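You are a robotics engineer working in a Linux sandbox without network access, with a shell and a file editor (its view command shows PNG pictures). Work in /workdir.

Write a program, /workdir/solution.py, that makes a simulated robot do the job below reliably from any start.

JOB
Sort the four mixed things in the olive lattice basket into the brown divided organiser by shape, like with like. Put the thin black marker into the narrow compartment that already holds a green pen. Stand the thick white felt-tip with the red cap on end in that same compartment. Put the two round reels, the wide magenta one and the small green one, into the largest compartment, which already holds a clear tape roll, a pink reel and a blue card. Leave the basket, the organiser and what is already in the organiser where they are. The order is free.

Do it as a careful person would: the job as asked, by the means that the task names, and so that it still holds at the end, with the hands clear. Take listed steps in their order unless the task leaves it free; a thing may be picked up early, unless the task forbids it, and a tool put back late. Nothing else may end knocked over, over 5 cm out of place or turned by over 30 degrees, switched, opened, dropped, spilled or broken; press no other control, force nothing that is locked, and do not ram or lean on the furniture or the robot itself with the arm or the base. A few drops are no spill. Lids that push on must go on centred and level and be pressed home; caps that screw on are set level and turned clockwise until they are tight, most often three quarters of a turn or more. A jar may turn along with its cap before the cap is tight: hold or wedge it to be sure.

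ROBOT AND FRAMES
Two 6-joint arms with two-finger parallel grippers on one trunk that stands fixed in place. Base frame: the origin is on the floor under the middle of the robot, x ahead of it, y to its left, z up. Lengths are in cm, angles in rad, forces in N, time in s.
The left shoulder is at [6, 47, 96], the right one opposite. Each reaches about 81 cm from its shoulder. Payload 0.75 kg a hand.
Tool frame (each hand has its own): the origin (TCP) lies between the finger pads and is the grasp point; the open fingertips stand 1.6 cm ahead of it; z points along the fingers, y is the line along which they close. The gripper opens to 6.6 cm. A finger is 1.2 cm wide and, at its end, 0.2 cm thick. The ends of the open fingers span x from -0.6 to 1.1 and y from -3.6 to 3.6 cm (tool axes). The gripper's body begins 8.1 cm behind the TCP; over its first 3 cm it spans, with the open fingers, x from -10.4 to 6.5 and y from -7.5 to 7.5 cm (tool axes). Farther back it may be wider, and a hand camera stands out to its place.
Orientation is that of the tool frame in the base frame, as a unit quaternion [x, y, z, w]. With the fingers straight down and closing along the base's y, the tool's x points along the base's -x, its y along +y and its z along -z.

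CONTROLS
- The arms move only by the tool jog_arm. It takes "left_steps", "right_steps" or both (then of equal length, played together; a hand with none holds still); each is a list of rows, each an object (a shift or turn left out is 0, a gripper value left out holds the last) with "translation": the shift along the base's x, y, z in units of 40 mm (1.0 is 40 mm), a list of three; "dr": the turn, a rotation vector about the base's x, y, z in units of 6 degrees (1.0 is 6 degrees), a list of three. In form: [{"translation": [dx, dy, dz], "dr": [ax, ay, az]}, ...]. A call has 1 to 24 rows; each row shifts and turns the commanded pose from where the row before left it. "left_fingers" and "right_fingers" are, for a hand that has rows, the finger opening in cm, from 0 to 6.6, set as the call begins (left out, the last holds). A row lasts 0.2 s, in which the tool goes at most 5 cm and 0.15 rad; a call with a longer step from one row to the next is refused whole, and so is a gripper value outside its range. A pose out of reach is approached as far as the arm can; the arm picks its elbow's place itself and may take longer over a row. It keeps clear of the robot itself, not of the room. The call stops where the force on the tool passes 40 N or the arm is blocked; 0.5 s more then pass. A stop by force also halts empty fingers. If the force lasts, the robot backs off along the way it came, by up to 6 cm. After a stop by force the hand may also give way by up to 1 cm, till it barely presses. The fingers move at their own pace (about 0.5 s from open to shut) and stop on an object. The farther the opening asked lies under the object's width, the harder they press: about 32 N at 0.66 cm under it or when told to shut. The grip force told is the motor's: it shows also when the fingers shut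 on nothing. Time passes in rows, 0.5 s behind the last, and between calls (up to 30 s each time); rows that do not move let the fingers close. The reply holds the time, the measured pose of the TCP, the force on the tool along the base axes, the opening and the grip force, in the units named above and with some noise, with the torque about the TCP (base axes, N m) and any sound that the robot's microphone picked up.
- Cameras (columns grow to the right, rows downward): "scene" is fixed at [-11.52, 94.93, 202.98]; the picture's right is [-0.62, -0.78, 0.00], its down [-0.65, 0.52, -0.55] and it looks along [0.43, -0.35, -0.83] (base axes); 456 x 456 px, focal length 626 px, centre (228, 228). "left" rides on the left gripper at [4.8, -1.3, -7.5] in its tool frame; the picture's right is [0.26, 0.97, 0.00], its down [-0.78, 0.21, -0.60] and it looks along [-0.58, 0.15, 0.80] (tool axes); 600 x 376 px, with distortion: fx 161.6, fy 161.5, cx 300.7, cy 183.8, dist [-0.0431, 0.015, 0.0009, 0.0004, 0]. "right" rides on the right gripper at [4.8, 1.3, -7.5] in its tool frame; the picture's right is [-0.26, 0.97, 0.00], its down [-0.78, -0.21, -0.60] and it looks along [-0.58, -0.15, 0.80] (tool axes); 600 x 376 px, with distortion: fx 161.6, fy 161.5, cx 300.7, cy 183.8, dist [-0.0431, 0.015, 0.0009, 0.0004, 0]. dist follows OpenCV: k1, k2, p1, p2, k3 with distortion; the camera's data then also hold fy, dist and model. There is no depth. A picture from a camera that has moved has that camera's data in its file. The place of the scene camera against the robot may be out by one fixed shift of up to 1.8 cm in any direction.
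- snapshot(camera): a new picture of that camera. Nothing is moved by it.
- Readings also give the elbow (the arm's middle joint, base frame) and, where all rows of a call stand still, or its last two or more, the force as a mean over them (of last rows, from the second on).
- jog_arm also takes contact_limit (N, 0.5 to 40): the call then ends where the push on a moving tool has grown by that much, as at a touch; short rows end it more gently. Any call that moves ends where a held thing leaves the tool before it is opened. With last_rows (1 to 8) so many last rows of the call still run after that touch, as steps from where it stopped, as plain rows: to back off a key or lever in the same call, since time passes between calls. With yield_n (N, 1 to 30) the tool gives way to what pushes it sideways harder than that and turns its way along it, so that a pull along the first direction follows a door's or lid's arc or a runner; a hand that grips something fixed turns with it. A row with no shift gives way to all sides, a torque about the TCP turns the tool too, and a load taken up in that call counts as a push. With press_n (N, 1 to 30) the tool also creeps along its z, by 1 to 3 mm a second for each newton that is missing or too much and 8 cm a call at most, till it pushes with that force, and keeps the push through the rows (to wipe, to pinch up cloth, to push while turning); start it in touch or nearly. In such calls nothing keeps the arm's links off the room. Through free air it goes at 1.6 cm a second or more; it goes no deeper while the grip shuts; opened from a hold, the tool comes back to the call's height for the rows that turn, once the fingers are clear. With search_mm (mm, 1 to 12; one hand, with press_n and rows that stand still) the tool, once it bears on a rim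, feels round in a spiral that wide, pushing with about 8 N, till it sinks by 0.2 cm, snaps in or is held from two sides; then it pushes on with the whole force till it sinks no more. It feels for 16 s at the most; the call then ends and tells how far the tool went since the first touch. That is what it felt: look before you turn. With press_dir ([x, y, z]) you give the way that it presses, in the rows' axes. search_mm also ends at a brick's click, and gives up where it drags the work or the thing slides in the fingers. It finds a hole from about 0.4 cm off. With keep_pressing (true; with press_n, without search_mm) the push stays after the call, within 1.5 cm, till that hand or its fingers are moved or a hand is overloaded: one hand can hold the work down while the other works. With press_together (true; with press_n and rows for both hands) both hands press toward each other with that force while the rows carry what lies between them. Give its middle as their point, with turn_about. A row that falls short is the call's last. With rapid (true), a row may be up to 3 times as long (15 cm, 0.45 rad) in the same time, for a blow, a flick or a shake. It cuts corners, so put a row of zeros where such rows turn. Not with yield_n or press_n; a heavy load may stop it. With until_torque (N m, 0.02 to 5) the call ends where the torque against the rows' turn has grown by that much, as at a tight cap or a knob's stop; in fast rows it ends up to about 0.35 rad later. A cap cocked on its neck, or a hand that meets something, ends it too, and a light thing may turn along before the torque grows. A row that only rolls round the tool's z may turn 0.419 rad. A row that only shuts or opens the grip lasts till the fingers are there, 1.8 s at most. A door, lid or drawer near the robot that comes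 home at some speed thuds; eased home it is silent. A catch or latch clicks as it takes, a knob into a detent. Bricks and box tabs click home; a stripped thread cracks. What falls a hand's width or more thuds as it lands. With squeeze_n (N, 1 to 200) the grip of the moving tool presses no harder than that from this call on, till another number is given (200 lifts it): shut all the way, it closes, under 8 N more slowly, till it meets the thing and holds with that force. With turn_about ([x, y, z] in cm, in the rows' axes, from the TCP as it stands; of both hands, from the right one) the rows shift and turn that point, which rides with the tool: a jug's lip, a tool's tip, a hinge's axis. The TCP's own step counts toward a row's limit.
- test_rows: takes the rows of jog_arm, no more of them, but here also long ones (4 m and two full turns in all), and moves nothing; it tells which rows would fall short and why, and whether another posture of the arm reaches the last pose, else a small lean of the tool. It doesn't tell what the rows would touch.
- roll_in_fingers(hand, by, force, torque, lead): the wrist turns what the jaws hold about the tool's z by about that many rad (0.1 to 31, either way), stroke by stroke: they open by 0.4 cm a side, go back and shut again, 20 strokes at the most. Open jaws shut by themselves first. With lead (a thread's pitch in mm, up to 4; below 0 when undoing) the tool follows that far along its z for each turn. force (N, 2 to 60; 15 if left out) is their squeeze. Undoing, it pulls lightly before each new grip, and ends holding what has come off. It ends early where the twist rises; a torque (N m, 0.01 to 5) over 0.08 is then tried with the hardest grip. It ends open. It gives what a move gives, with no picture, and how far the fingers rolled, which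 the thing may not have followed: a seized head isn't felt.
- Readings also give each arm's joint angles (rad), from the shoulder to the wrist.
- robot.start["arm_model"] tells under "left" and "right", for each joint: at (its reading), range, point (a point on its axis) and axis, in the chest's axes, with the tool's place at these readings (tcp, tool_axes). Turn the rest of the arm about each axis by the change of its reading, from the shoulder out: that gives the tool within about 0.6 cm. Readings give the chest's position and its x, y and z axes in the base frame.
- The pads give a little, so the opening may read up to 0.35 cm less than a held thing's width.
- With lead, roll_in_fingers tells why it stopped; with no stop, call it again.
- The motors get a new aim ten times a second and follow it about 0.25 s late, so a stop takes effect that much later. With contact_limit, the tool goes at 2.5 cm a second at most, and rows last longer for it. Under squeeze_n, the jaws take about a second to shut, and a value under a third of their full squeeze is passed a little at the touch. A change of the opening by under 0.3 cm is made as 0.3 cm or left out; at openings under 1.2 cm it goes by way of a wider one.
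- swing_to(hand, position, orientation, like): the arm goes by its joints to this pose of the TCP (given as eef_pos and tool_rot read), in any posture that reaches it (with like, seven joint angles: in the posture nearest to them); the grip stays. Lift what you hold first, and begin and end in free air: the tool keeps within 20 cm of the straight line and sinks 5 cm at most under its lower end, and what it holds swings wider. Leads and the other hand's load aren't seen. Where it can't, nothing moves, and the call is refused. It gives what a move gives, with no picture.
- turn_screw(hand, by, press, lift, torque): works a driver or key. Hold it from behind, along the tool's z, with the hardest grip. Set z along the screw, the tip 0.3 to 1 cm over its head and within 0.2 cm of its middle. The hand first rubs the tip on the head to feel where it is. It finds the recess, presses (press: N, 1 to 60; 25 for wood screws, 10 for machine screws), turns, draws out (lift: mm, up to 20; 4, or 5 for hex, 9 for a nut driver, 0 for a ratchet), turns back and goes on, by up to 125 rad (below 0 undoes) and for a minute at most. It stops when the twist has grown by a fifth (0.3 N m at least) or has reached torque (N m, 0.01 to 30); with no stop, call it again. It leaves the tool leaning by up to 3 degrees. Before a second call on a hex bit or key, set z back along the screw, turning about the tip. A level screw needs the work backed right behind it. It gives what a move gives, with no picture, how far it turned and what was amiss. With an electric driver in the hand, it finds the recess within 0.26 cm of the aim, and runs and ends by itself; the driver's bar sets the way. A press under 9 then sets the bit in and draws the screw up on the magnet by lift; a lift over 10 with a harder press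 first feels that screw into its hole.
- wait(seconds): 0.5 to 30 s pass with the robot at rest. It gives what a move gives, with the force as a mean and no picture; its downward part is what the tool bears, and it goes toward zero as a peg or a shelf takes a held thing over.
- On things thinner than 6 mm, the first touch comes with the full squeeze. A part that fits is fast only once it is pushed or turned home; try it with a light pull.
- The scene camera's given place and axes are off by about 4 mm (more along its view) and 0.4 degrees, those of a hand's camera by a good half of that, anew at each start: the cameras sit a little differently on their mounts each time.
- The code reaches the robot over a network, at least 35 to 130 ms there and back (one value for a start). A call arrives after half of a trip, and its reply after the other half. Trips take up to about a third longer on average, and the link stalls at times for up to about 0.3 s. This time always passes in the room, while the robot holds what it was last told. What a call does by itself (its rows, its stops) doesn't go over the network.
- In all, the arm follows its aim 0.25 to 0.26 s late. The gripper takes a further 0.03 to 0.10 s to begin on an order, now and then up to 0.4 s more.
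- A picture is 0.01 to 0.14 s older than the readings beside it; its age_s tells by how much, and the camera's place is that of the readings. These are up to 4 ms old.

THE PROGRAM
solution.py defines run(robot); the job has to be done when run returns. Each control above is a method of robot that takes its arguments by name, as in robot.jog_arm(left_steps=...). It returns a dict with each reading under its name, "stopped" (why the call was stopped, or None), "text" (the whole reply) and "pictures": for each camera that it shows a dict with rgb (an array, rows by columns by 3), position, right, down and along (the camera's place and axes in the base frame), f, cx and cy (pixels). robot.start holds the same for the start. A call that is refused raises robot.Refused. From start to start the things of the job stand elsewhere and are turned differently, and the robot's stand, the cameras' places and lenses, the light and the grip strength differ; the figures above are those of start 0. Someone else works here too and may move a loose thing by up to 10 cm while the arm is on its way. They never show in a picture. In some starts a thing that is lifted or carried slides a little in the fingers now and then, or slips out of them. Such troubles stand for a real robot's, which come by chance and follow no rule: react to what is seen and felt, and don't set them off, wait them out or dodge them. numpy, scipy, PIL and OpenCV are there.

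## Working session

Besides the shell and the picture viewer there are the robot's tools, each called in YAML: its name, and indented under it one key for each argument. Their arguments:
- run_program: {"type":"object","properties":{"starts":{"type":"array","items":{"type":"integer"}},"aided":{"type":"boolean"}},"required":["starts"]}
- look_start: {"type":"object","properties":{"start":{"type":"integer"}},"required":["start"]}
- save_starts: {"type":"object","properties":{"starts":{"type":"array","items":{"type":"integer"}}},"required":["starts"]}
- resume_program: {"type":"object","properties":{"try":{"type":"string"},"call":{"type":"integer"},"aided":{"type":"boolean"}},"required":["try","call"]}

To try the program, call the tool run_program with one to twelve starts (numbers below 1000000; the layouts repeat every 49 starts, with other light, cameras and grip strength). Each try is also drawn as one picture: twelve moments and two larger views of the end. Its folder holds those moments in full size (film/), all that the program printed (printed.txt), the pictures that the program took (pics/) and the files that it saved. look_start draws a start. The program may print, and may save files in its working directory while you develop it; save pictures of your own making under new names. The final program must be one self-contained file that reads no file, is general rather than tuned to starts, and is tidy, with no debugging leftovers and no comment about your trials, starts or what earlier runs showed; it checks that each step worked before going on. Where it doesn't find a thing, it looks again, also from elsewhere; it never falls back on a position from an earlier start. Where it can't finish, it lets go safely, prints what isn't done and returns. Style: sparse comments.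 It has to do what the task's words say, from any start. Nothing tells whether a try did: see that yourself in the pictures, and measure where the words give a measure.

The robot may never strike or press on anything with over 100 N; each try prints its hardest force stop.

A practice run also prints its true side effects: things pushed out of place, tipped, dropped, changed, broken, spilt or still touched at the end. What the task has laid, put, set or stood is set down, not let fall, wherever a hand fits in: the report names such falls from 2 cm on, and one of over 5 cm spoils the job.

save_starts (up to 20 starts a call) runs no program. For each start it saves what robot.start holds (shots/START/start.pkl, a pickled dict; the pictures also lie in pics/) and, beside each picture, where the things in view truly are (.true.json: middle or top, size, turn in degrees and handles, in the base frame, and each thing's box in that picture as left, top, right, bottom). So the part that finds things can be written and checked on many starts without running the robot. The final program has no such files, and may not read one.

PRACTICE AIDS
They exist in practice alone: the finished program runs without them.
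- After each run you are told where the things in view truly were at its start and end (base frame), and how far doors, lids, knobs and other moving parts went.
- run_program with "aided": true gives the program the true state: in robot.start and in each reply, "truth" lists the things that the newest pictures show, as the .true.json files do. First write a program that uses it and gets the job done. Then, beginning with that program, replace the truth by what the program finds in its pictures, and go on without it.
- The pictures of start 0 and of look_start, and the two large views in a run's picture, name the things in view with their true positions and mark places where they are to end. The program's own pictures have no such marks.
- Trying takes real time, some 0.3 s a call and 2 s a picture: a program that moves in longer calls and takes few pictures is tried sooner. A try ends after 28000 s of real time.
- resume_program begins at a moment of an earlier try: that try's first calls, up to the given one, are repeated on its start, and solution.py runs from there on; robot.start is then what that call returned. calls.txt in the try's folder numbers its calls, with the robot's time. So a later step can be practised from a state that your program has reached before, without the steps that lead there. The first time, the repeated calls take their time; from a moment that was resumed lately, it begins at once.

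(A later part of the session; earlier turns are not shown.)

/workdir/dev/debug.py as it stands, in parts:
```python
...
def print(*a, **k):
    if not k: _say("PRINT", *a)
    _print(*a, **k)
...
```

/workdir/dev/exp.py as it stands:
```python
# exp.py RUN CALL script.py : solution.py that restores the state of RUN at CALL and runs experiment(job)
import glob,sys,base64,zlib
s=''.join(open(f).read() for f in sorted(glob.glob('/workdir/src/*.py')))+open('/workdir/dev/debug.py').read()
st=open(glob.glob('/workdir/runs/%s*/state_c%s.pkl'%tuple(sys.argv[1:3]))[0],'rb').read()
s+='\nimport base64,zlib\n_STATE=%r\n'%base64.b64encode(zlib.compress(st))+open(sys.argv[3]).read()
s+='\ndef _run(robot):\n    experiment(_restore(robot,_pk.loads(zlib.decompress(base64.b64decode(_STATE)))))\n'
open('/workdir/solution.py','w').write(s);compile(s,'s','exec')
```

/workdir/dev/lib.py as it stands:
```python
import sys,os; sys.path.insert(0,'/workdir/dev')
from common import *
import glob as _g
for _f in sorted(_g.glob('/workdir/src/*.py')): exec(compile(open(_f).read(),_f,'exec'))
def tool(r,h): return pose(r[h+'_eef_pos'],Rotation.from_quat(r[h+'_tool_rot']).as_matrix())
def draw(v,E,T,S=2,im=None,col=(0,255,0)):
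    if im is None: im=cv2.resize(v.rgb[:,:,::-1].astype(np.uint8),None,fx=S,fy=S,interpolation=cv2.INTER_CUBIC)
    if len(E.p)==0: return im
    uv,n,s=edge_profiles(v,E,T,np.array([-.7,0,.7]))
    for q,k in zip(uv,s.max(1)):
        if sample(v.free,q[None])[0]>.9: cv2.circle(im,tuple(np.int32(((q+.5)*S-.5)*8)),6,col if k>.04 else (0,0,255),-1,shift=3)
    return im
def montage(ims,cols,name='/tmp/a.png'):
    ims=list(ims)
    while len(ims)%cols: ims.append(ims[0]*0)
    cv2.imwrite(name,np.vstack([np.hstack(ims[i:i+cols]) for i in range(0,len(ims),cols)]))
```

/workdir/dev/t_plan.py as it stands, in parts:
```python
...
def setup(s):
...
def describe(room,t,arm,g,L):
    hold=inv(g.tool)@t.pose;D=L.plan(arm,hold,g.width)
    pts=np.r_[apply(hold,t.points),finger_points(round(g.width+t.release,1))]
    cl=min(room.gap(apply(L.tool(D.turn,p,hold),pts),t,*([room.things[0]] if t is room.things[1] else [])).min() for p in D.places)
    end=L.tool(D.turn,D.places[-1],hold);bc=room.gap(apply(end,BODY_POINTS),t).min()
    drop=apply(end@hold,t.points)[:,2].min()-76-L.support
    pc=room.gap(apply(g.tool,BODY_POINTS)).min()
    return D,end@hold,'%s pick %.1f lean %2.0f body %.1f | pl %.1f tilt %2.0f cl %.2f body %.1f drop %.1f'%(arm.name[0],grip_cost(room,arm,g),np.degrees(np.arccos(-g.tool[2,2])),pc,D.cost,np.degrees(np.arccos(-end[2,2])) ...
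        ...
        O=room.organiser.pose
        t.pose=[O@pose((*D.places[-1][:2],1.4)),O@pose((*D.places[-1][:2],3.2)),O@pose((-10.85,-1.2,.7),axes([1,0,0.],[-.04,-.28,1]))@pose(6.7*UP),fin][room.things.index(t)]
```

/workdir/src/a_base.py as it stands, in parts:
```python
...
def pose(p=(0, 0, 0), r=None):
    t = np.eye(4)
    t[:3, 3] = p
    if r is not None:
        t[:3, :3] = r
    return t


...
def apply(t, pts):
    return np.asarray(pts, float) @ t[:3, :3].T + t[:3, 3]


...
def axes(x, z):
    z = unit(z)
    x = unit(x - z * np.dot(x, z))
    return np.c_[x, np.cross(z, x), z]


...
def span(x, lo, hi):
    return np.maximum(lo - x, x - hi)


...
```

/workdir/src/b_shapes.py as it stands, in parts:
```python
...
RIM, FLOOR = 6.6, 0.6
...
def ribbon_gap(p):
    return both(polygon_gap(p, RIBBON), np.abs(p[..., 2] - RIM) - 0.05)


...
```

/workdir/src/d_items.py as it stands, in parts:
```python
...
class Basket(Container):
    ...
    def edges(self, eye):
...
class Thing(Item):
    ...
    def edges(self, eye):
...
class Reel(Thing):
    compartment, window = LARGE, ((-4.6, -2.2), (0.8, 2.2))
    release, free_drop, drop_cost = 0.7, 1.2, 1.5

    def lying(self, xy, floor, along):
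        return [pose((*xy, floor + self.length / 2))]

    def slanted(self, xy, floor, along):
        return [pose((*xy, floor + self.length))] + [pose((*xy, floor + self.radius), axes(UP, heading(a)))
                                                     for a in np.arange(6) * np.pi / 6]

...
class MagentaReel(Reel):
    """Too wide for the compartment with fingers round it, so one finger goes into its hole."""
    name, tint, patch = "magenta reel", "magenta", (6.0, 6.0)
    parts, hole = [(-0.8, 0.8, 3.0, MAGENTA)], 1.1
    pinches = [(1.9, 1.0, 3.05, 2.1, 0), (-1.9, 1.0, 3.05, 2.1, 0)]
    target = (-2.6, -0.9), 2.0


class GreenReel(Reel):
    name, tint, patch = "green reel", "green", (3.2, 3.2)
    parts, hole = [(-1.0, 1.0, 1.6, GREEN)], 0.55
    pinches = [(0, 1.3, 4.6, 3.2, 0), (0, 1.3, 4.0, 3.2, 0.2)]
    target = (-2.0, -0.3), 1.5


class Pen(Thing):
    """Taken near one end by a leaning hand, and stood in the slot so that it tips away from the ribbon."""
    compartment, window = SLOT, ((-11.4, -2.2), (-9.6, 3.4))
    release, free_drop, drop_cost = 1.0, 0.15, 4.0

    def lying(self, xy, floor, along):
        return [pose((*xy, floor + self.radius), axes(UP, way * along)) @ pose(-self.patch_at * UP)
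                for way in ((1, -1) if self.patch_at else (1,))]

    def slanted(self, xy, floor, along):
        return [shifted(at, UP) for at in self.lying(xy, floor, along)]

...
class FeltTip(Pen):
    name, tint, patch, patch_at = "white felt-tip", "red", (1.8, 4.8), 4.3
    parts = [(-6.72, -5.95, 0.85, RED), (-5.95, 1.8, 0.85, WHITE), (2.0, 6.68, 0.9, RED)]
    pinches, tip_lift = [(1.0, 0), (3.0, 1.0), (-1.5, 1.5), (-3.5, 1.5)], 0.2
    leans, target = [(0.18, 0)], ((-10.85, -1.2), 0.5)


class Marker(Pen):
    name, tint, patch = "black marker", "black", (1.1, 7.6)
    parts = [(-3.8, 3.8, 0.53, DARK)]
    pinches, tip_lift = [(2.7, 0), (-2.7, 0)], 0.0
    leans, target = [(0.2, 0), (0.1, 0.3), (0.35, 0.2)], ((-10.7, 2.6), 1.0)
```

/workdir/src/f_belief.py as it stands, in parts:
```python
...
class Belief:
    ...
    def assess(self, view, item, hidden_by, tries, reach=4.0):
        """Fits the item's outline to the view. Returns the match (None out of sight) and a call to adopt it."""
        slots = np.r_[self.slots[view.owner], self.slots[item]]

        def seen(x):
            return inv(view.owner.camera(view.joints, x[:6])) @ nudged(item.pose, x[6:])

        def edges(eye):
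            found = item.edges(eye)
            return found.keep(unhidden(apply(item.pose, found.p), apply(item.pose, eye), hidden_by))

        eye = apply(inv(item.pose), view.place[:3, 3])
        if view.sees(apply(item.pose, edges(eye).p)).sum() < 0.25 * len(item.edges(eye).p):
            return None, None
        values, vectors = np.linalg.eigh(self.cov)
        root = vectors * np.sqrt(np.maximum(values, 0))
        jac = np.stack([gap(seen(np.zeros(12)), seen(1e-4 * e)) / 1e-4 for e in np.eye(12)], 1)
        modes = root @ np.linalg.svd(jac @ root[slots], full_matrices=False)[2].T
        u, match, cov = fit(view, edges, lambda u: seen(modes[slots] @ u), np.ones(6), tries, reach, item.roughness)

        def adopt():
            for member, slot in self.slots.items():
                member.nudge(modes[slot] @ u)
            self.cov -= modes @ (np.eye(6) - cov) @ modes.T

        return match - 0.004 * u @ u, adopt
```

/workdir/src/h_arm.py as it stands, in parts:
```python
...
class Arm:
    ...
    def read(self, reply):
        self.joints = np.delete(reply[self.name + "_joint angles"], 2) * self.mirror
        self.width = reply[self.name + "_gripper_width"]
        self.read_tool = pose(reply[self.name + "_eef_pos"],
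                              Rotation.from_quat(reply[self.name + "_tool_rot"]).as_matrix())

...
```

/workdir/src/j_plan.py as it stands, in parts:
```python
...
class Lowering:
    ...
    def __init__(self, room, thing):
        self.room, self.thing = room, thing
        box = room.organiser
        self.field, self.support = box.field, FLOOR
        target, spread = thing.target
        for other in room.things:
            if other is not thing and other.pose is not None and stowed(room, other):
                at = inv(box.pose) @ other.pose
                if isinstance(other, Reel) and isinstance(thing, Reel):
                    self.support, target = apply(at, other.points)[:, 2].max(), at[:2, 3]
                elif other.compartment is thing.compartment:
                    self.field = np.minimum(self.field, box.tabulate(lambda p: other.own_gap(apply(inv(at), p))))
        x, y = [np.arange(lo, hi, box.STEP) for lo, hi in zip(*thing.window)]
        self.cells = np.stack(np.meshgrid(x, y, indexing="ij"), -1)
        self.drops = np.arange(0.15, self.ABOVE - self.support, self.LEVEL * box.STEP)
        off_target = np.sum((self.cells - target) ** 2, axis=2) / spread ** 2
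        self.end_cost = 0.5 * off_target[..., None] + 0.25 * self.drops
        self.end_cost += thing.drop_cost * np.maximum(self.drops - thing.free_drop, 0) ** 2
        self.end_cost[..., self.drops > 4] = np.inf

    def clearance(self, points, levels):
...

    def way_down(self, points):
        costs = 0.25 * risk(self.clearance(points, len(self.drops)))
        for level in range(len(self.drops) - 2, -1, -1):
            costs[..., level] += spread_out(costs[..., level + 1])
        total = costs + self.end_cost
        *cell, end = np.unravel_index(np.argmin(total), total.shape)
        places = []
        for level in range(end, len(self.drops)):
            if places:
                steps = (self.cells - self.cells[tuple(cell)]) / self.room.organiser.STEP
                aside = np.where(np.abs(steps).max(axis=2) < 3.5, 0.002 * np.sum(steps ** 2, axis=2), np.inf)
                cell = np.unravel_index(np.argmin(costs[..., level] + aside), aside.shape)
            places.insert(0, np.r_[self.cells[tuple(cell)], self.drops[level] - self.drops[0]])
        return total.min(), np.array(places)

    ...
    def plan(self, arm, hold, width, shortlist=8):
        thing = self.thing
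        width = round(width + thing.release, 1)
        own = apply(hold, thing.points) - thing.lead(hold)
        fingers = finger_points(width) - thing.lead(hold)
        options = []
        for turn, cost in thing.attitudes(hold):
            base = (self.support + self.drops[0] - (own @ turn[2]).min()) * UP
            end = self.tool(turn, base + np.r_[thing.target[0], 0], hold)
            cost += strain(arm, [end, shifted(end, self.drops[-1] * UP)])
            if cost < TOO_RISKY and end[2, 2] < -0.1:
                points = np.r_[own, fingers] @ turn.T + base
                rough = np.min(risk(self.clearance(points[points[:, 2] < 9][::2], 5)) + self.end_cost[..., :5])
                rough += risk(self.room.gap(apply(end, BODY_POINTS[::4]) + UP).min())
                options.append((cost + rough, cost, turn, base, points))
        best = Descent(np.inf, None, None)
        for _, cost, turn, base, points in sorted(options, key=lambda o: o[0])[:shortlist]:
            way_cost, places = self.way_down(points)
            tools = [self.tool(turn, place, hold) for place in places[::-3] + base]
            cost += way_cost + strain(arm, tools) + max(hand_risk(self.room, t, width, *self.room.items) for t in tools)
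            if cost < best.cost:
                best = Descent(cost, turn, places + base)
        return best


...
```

View /tmp/a.png

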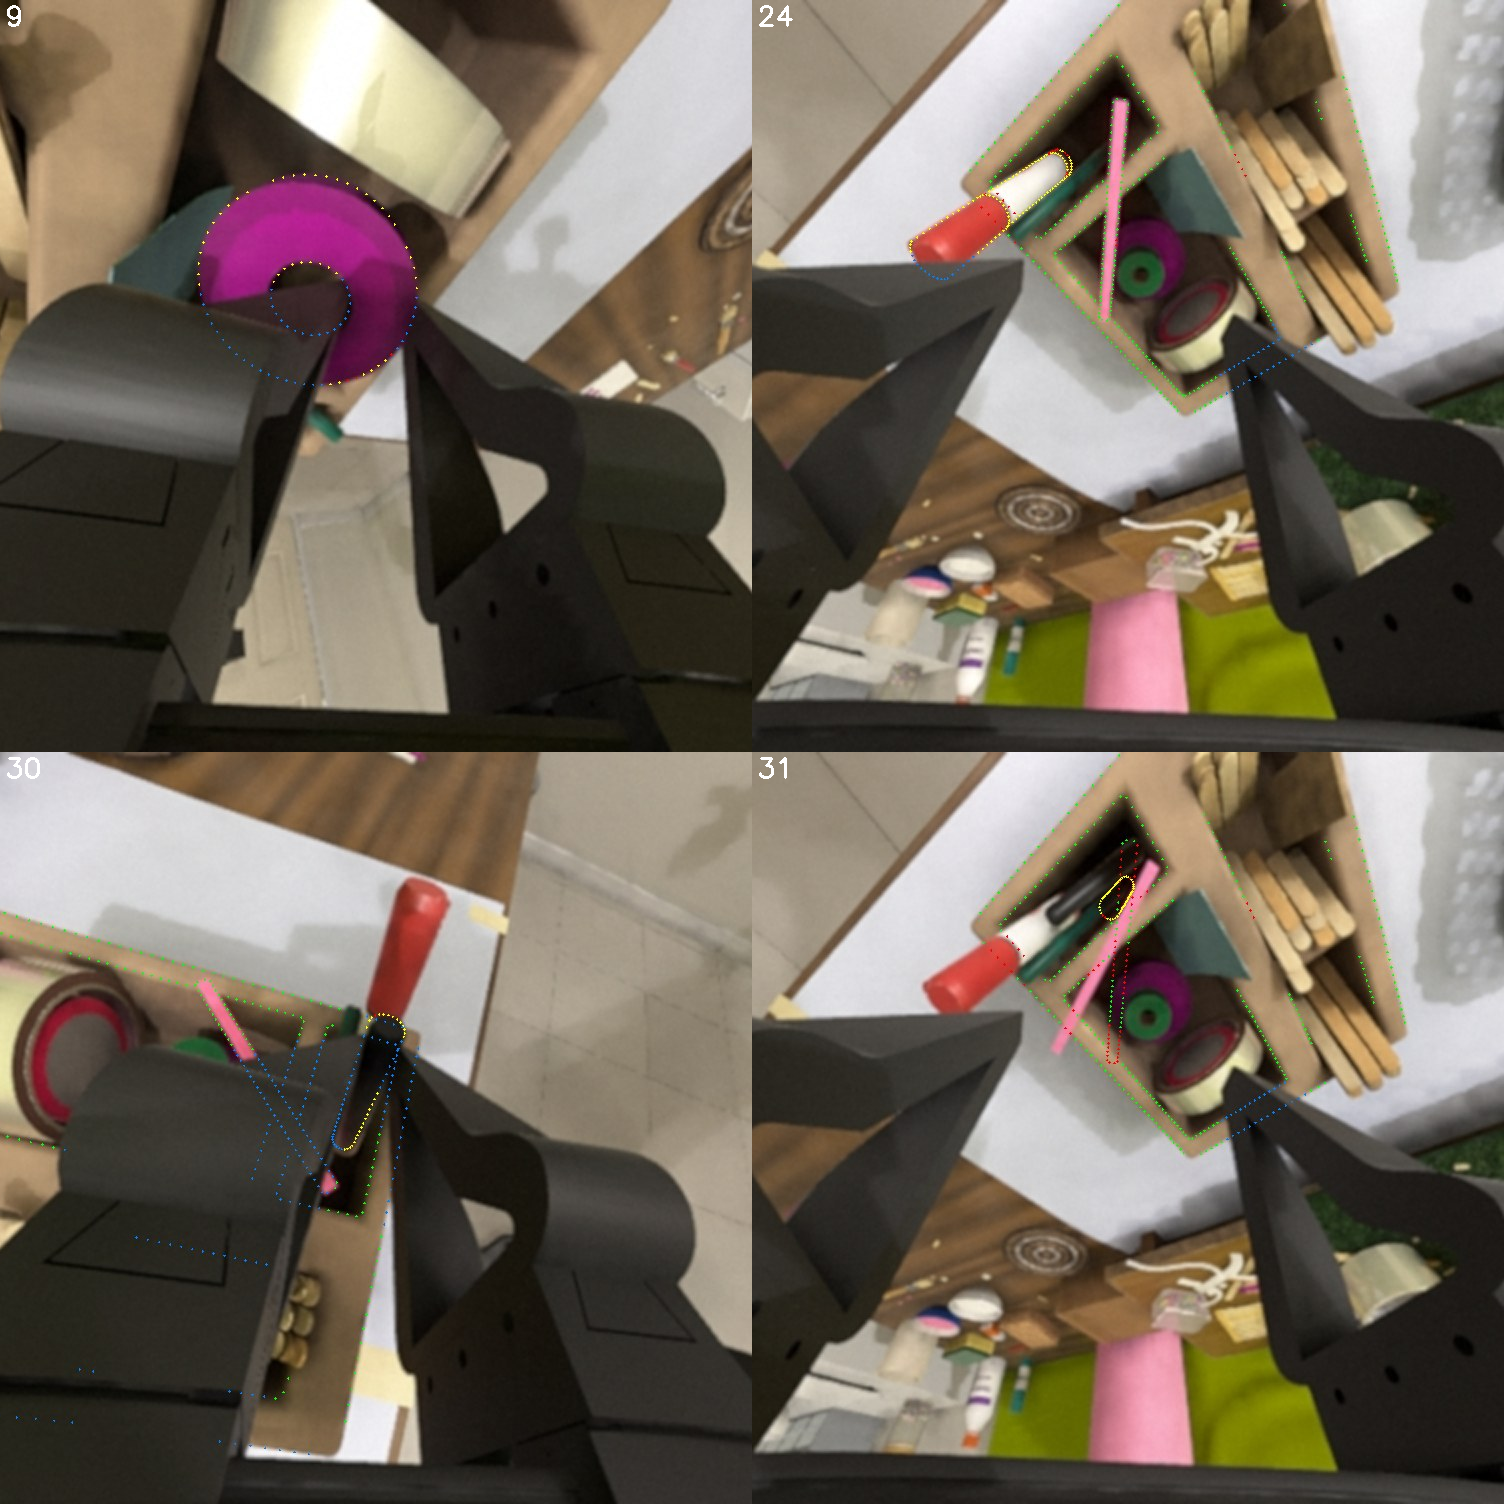

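```bash
cd /workdir
python - <<'E'
def sub(p,a,b):
    s=open(p).read(); assert s.count(a)==1,(p,a,s.count(a)); open(p,'w').write(s.replace(a,b))
sub('src/b_shapes.py',"np.abs(p[..., 2] - RIM) - 0.05)","span(p[..., 2], RIM - 0.05, RIM + 0.35))")
sub('src/d_items.py',"release, free_drop, drop_cost = 0.7, 1.2, 1.5","release, free_drop, drop_cost = 0.7, 1.3, 4.0")
sub('src/d_items.py',"leans, target = [(0.18, 0)], ((-10.85, -1.2), 0.5)","leans, target = [(0.18, 0)], ((-10.9, -1.75), 0.2)")
sub('src/d_items.py',"((-10.7, 2.6), 1.0)","((-10.9, 0.7), 0.6)")
sub('src/d_items.py',"(-2.7, 0)], 0.0","(-2.7, 0)], 0.05")
sub('src/j_plan.py','''        off_target = np.sum((self.cells - target) ** 2, axis=2) / spread ** 2
        self.end_cost = 0.5 * off_target[..., None] + 0.25 * self.drops
        self.end_cost += thing.drop_cost * np.maximum(self.drops - thing.free_drop, 0) ** 2
        self.end_cost[..., self.drops > 4] = np.inf
''','''        self.off_target = 0.5 * np.sum((self.cells - target) ** 2, axis=2, keepdims=True) / spread ** 2

    def end_cost(self, base):
        """The cost of letting go at each cell and level, if the lowest level has the leading point at base."""
        fall = self.drops - self.drops[0] + base[2] - self.support - self.thing.rest
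        return self.off_target + 0.25 * fall + 4 * np.maximum(fall - self.thing.free_drop, 0) ** 2
''')
sub('src/j_plan.py',"def way_down(self, points):","def way_down(self, points, base):")
sub('src/j_plan.py',"total = costs + self.end_cost","total = costs + self.end_cost(base)")
sub('src/j_plan.py',"self.end_cost[..., :5]","self.end_cost(base)[..., :5]")
sub('src/j_plan.py',"self.way_down(points)","self.way_down(points, base)")
sub('src/d_items.py',"release, free_drop, drop_cost = 0.7, 1.3, 4.0","release, free_drop = 0.7, 1.3")
sub('src/d_items.py',"release, free_drop, drop_cost = 1.0, 0.15, 4.0","release, free_drop, rest = 1.0, 0.15, 0.15")
sub('src/d_items.py',"target = (-2.6, -0.9), 2.0","rest, target = 0.8, ((-2.6, -0.9), 2.0)")
sub('src/d_items.py',"target = (-2.0, -0.3), 1.5","rest, target = 1.0, ((-2.0, -0.3), 1.5)")
sub('src/f_belief.py',"< 0.25 * len(item.edges(eye).p):","< min(0.25 * len(item.edges(eye).p), 30):")
sub('dev/t_plan.py',"drop=apply(end@hold,t.points)[:,2].min()-76-L.support","drop=D.places[-1][2]-L.support-t.rest")
sub('dev/t_plan.py',"O@pose((-10.85,-1.2,.7),axes([1,0,0.],[-.04,-.28,1]))","O@pose((-10.9,-1.75,.75),axes([1,0,0.],[-.05,-.22,1]))")
E
(OMP_NUM_THREADS=1 python dev/t_plan.py $(seq 0 2 48) > /tmp/p0.txt 2>&1 &) ; OMP_NUM_THREADS=1 python dev/t_plan.py $(seq 1 2 47) > /tmp/p1.txt 2>&1; sleep 20; cat /tmp/p0.txt /tmp/p1.txt | sort -n -s > /tmp/p.txt; wc -l /tmp/p.txt; grep -c . /tmp/p.txt; grep NONE /tmp/p.txt; grep mag /tmp/p.txt
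```

```text
196 /tmp/p.txt
196
2 red NONE 0s
2 bla NONE 0s
20 gre NONE 1s
21 bla NONE 1s
25 bla NONE 1s
42 red NONE 0s
42 bla NONE 0s
0 mag l pick 1.5 lean 14 body 4.1 | pl 2.6 tilt 11 cl 0.23 body 2.0 drop 1.2 [-1.3  -0.85] 6s
1 mag r pick 1.3 lean  0 body 5.0 | pl 2.1 tilt 11 cl 0.26 body 2.3 drop 1.2 [-2.65 -0.7 ] 6s
2 mag r pick 5.6 lean 29 body 1.6 | pl 3.4 tilt 11 cl 0.25 body 2.2 drop 1.4 [-1.75 -0.85] 3s
3 mag r pick 1.7 lean 14 body 4.1 | pl 2.0 tilt 11 cl 0.24 body 2.5 drop 1.5 [-2.05 -0.55] 4s
4 mag l pick 1.3 lean  0 body 5.0 | pl 2.1 tilt 11 cl 0.26 body 2.3 drop 1.2 [-2.65 -0.7 ] 6s
5 mag l pick 1.5 lean 14 body 4.1 | pl 2.0 tilt 11 cl 0.24 body 2.5 drop 1.5 [-2.05 -0.55] 6s
6 mag r pick 1.3 lean  0 body 5.0 | pl 2.1 tilt 11 cl 0.26 body 2.3 drop 1.2 [-2.65 -0.7 ] 6s
7 mag r pick 1.3 lean  0 body 5.0 | pl 2.1 tilt 11 cl 0.26 body 2.3 drop 1.2 [-2.65 -0.7 ] 6s
8 mag r pick 5.1 lean 29 body 1.9 | pl 2.7 tilt 11 cl 0.27 body 2.9 drop 1.2 [-1.9 -0.7] 5s
9 mag l pick 1.2 lean  0 body 5.4 | pl 2.2 tilt 11 cl 0.22 body 2.9 drop 1.2 [-1.6 -0.7] 5s
10 mag l pick 1.3 lean  0 body 5.4 | pl 2.4 tilt 11 cl 0.32 body 2.4 drop 1.6 [-1.45 -0.7 ] 4s
11 mag r pick 1.3 lean  0 body 4.7 | pl 2.1 tilt 11 cl 0.26 body 2.3 drop 1.2 [-2.65 -0.7 ] 6s
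12 mag r pick 1.3 lean  0 body 5.0 | pl 2.1 tilt 11 cl 0.26 body 2.3 drop 1.2 [-2.65 -0.7 ] 6s
13 mag r pick 1.3 lean  0 body 5.0 | pl 2.3 tilt 11 cl 0.22 body 2.9 drop 1.2 [-1.6 -0.7] 6s
14 mag r pick 1.3 lean  0 body 5.0 | pl 2.1 tilt 11 cl 0.26 body 2.3 drop 1.2 [-2.65 -0.7 ] 6s
15 mag r pick 1.5 lean 14 body 4.1 | pl 2.8 tilt  0 cl 0.19 body 2.4 drop 1.3 [-1.3  -0.85] 8s
16 mag r pick 1.3 lean  0 body 5.4 | pl 2.7 tilt 11 cl 0.27 body 3.2 drop 1.6 [-1.45 -0.55] 8s
17 mag l pick 1.3 lean  0 body 4.9 | pl 2.5 tilt 11 cl 0.19 body 2.2 drop 1.2 [-2.2 -0.7] 5s
18 mag r pick 1.3 lean  0 body 5.0 | pl 2.1 tilt 11 cl 0.26 body 2.3 drop 1.2 [-2.65 -0.7 ] 6s
19 mag l pick 1.3 lean  0 body 5.4 | pl 2.2 tilt 11 cl 0.22 body 2.9 drop 1.2 [-1.6 -0.7] 5s
20 mag r pick 5.6 lean 29 body 3.4 | pl 2.7 tilt 11 cl 0.27 body 2.9 drop 1.2 [-1.9 -0.7] 4s
21 mag r pick 1.2 lean  0 body 5.0 | pl 2.1 tilt 11 cl 0.26 body 2.3 drop 1.2 [-2.65 -0.7 ] 6s
22 mag r pick 1.2 lean  0 body 5.0 | pl 2.1 tilt 11 cl 0.26 body 2.3 drop 1.2 [-2.65 -0.7 ] 6s
23 mag l pick 1.3 lean  0 body 5.4 | pl 17.4 tilt 34 cl -0.05 body 1.9 drop 2.2 [-2.5  -0.25] 3s
24 mag r pick 1.2 lean  0 body 5.0 | pl 2.1 tilt 11 cl 0.26 body 2.3 drop 1.2 [-2.65 -0.7 ] 6s
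25 mag r pick 2.1 lean 14 body 4.0 | pl 3.6 tilt 11 cl 0.18 body 3.2 drop 1.3 [-1.6 -0.7] 7s
26 mag l pick 1.3 lean  0 body 5.4 | pl 3.4 tilt 11 cl 0.22 body 2.9 drop 1.2 [-1.6 -0.7] 7s
27 mag r pick 1.3 lean  0 body 5.0 | pl 2.1 tilt 11 cl 0.26 body 2.3 drop 1.2 [-2.65 -0.7 ] 6s
28 mag r pick 5.6 lean 29 body 1.8 | pl 2.7 tilt 11 cl 0.27 body 2.9 drop 1.2 [-1.9 -0.7] 5s
29 mag r pick 1.2 lean  0 body 5.0 | pl 2.1 tilt 11 cl 0.26 body 2.3 drop 1.2 [-2.65 -0.7 ] 7s
30 mag r pick 1.3 lean  0 body 5.0 | pl 2.1 tilt 11 cl 0.26 body 2.3 drop 1.2 [-2.65 -0.7 ] 6s
31 mag r pick 1.3 lean  0 body 5.0 | pl 2.1 tilt 11 cl 0.26 body 2.3 drop 1.2 [-2.65 -0.7 ] 6s
32 mag r pick 1.5 lean 14 body 4.1 | pl 2.0 tilt 11 cl 0.24 body 2.5 drop 1.5 [-2.05 -0.55] 12s
33 mag l pick 1.5 lean 14 body 3.7 | pl 2.5 tilt 11 cl 0.24 body 2.5 drop 1.5 [-2.05 -0.55] 6s
34 mag r pick 1.3 lean  0 body 5.0 | pl 2.7 tilt 11 cl 0.22 body 2.9 drop 1.2 [-1.6 -0.7] 10s
35 mag r pick 1.3 lean  0 body 5.0 | pl 2.2 tilt 11 cl 0.26 body 2.3 drop 1.2 [-2.65 -0.7 ] 5s
36 mag l pick 1.5 lean 14 body 4.1 | pl 4.4 tilt 23 cl 0.26 body 0.8 drop 1.5 [-1.6  -0.55] 8s
37 mag r pick 1.2 lean  0 body 5.0 | pl 2.1 tilt 11 cl 0.26 body 2.3 drop 1.2 [-2.65 -0.7 ] 7s
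38 mag r pick 1.3 lean  0 body 5.0 | pl 2.6 tilt 11 cl 0.31 body 3.4 drop 1.6 [-1.45 -0.7 ] 7s
39 mag l pick 1.5 lean 14 body 4.1 | pl 2.7 tilt 11 cl 0.23 body 2.0 drop 1.2 [-1.3  -0.85] 5s
40 mag l pick 1.5 lean 14 body 3.2 | pl 2.9 tilt  0 cl 0.19 body 2.4 drop 1.3 [-1.3  -0.85] 8s
41 mag l pick 1.5 lean 14 body 4.1 | pl 2.6 tilt 11 cl 0.23 body 2.0 drop 1.2 [-1.3  -0.85] 6s
42 mag r pick 5.6 lean 29 body 1.4 | pl 2.7 tilt 11 cl 0.27 body 2.9 drop 1.2 [-1.9 -0.7] 4s
43 mag r pick 1.3 lean  0 body 5.0 | pl 2.1 tilt 11 cl 0.26 body 2.3 drop 1.2 [-2.65 -0.7 ] 7s
44 mag r pick 1.3 lean  0 body 5.0 | pl 2.2 tilt 11 cl 0.26 body 2.3 drop 1.2 [-2.65 -0.7 ] 7s
45 mag l pick 1.2 lean  0 body 3.8 | pl 2.1 tilt 11 cl 0.26 body 2.3 drop 1.2 [-2.65 -0.7 ] 6s
46 mag r pick 5.6 lean 29 body 3.4 | pl 2.9 tilt 11 cl 0.27 body 2.9 drop 1.2 [-1.9 -0.7] 5s
47 mag l pick 1.2 lean  0 body 5.4 | pl 2.2 tilt 11 cl 0.22 body 2.9 drop 1.2 [-1.6 -0.7] 6s
48 mag r pick 1.3 lean  0 body 5.0 | pl 2.1 tilt 11 cl 0.26 body 2.3 drop 1.2 [-2.65 -0.7 ] 7s
```

```bash
cd /workdir && awk '$2!="mag" && ($3=="NONE" || $5+$12>6)' /tmp/p.txt; python - <<'E'
exec(open('/workdir/dev/t_plan.py').read().split("if __name__")[0])
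for s in (2,20,21,23,25,42,28,46,8):
    room,v=setup(s)
    o=room.organiser.pose;b=room.basket.pose
    d=lambda p:[round(float(np.linalg.norm(p[:2]-a.shoulder[:2]))) for a in room.arms]
    print(s,'org',o[:2,3],round(np.degrees(np.arctan2(o[1,0],o[0,0]))),d(o[:3,3]),'slot',d(apply(o,(-10.9,0,0))),'basket',b[:2,3],round(np.degrees(np.arctan2(b[1,0],b[0,0]))),[d(t.pose[:3,3]) for t in room.things])
E
```

```text
2 red NONE 0s
2 bla NONE 0s
20 gre NONE 1s
20 bla l pick 2.1 lean 22 body 2.5 | pl 6.8 tilt 74 cl 0.00 body 1.5 drop 1.0 [-10.8    0.65] 1s
21 bla NONE 1s
25 red l pick 2.5 lean 38 body 1.0 | pl 4.4 tilt 62 cl 0.14 body 1.4 drop 0.2 [-10.8   -1.75] 1s
25 bla NONE 1s
33 red l pick 1.9 lean 38 body 0.8 | pl 4.2 tilt 62 cl 0.14 body 3.3 drop 0.2 [-10.8   -1.75] 1s
33 bla l pick 3.9 lean 30 body 2.0 | pl 9.4 tilt 66 cl 0.14 body 1.4 drop 1.0 [-10.95   0.95] 1s
42 red NONE 0s
42 bla NONE 0s
45 bla l pick 17.7 lean 38 body 1.9 | pl 2.1 tilt 54 cl 0.25 body 0.8 drop 0.1 [-10.95   0.95] 1s
46 bla l pick 4.5 lean 30 body 2.0 | pl 10.1 tilt 64 cl -0.03 body 1.7 drop 1.0 [-10.05   2.15] 1s
2 org [47.5 -7. ] 107 [68, 58] slot [78, 54] basket [45. 15.] -90 [[50, 69], [46, 73], [52, 74], [55, 77]]
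20 org [ 41.  -16.5] -120 [73, 46] slot [68, 57] basket [45. 15.] -90 [[50, 69], [46, 73], [52, 74], [55, 77]]
21 org [ 37.1  -73.51] -176 [124, 41] slot [127, 49] basket [ 56.59 -56.59] -135 [[113, 47], [110, 49], [117, 53], [121, 57]]
23 org [72.55 19.7 ] -51 [72, 94] slot [63, 96] basket [56.59 56.59] -45 [[51, 111], [47, 112], [53, 117], [57, 121]]
25 org [ 37.2 -13.6] -178 [68, 46] slot [73, 54] basket [45. 10.] -90 [[54, 64], [49, 68], [55, 70], [58, 73]]
42 org [ 41.7 -10.3] 132 [68, 51] slot [78, 52] basket [45. 15.] -90 [[50, 69], [46, 73], [52, 74], [55, 77]]
28 org [ 38.9 -12.9] -86 [68, 47] slot [59, 55] basket [45. 15.] -90 [[50, 69], [46, 73], [52, 74], [55, 77]]
46 org [ 38.  -15.2] -153 [70, 45] slot [71, 56] basket [45. 15.] -90 [[50, 69], [46, 73], [52, 74], [55, 77]]
8 org [ 43.5 -14.7] -70 [72, 49] slot [62, 54] basket [40. 15.] -90 [[47, 66], [42, 70], [48, 72], [51, 74]]
```

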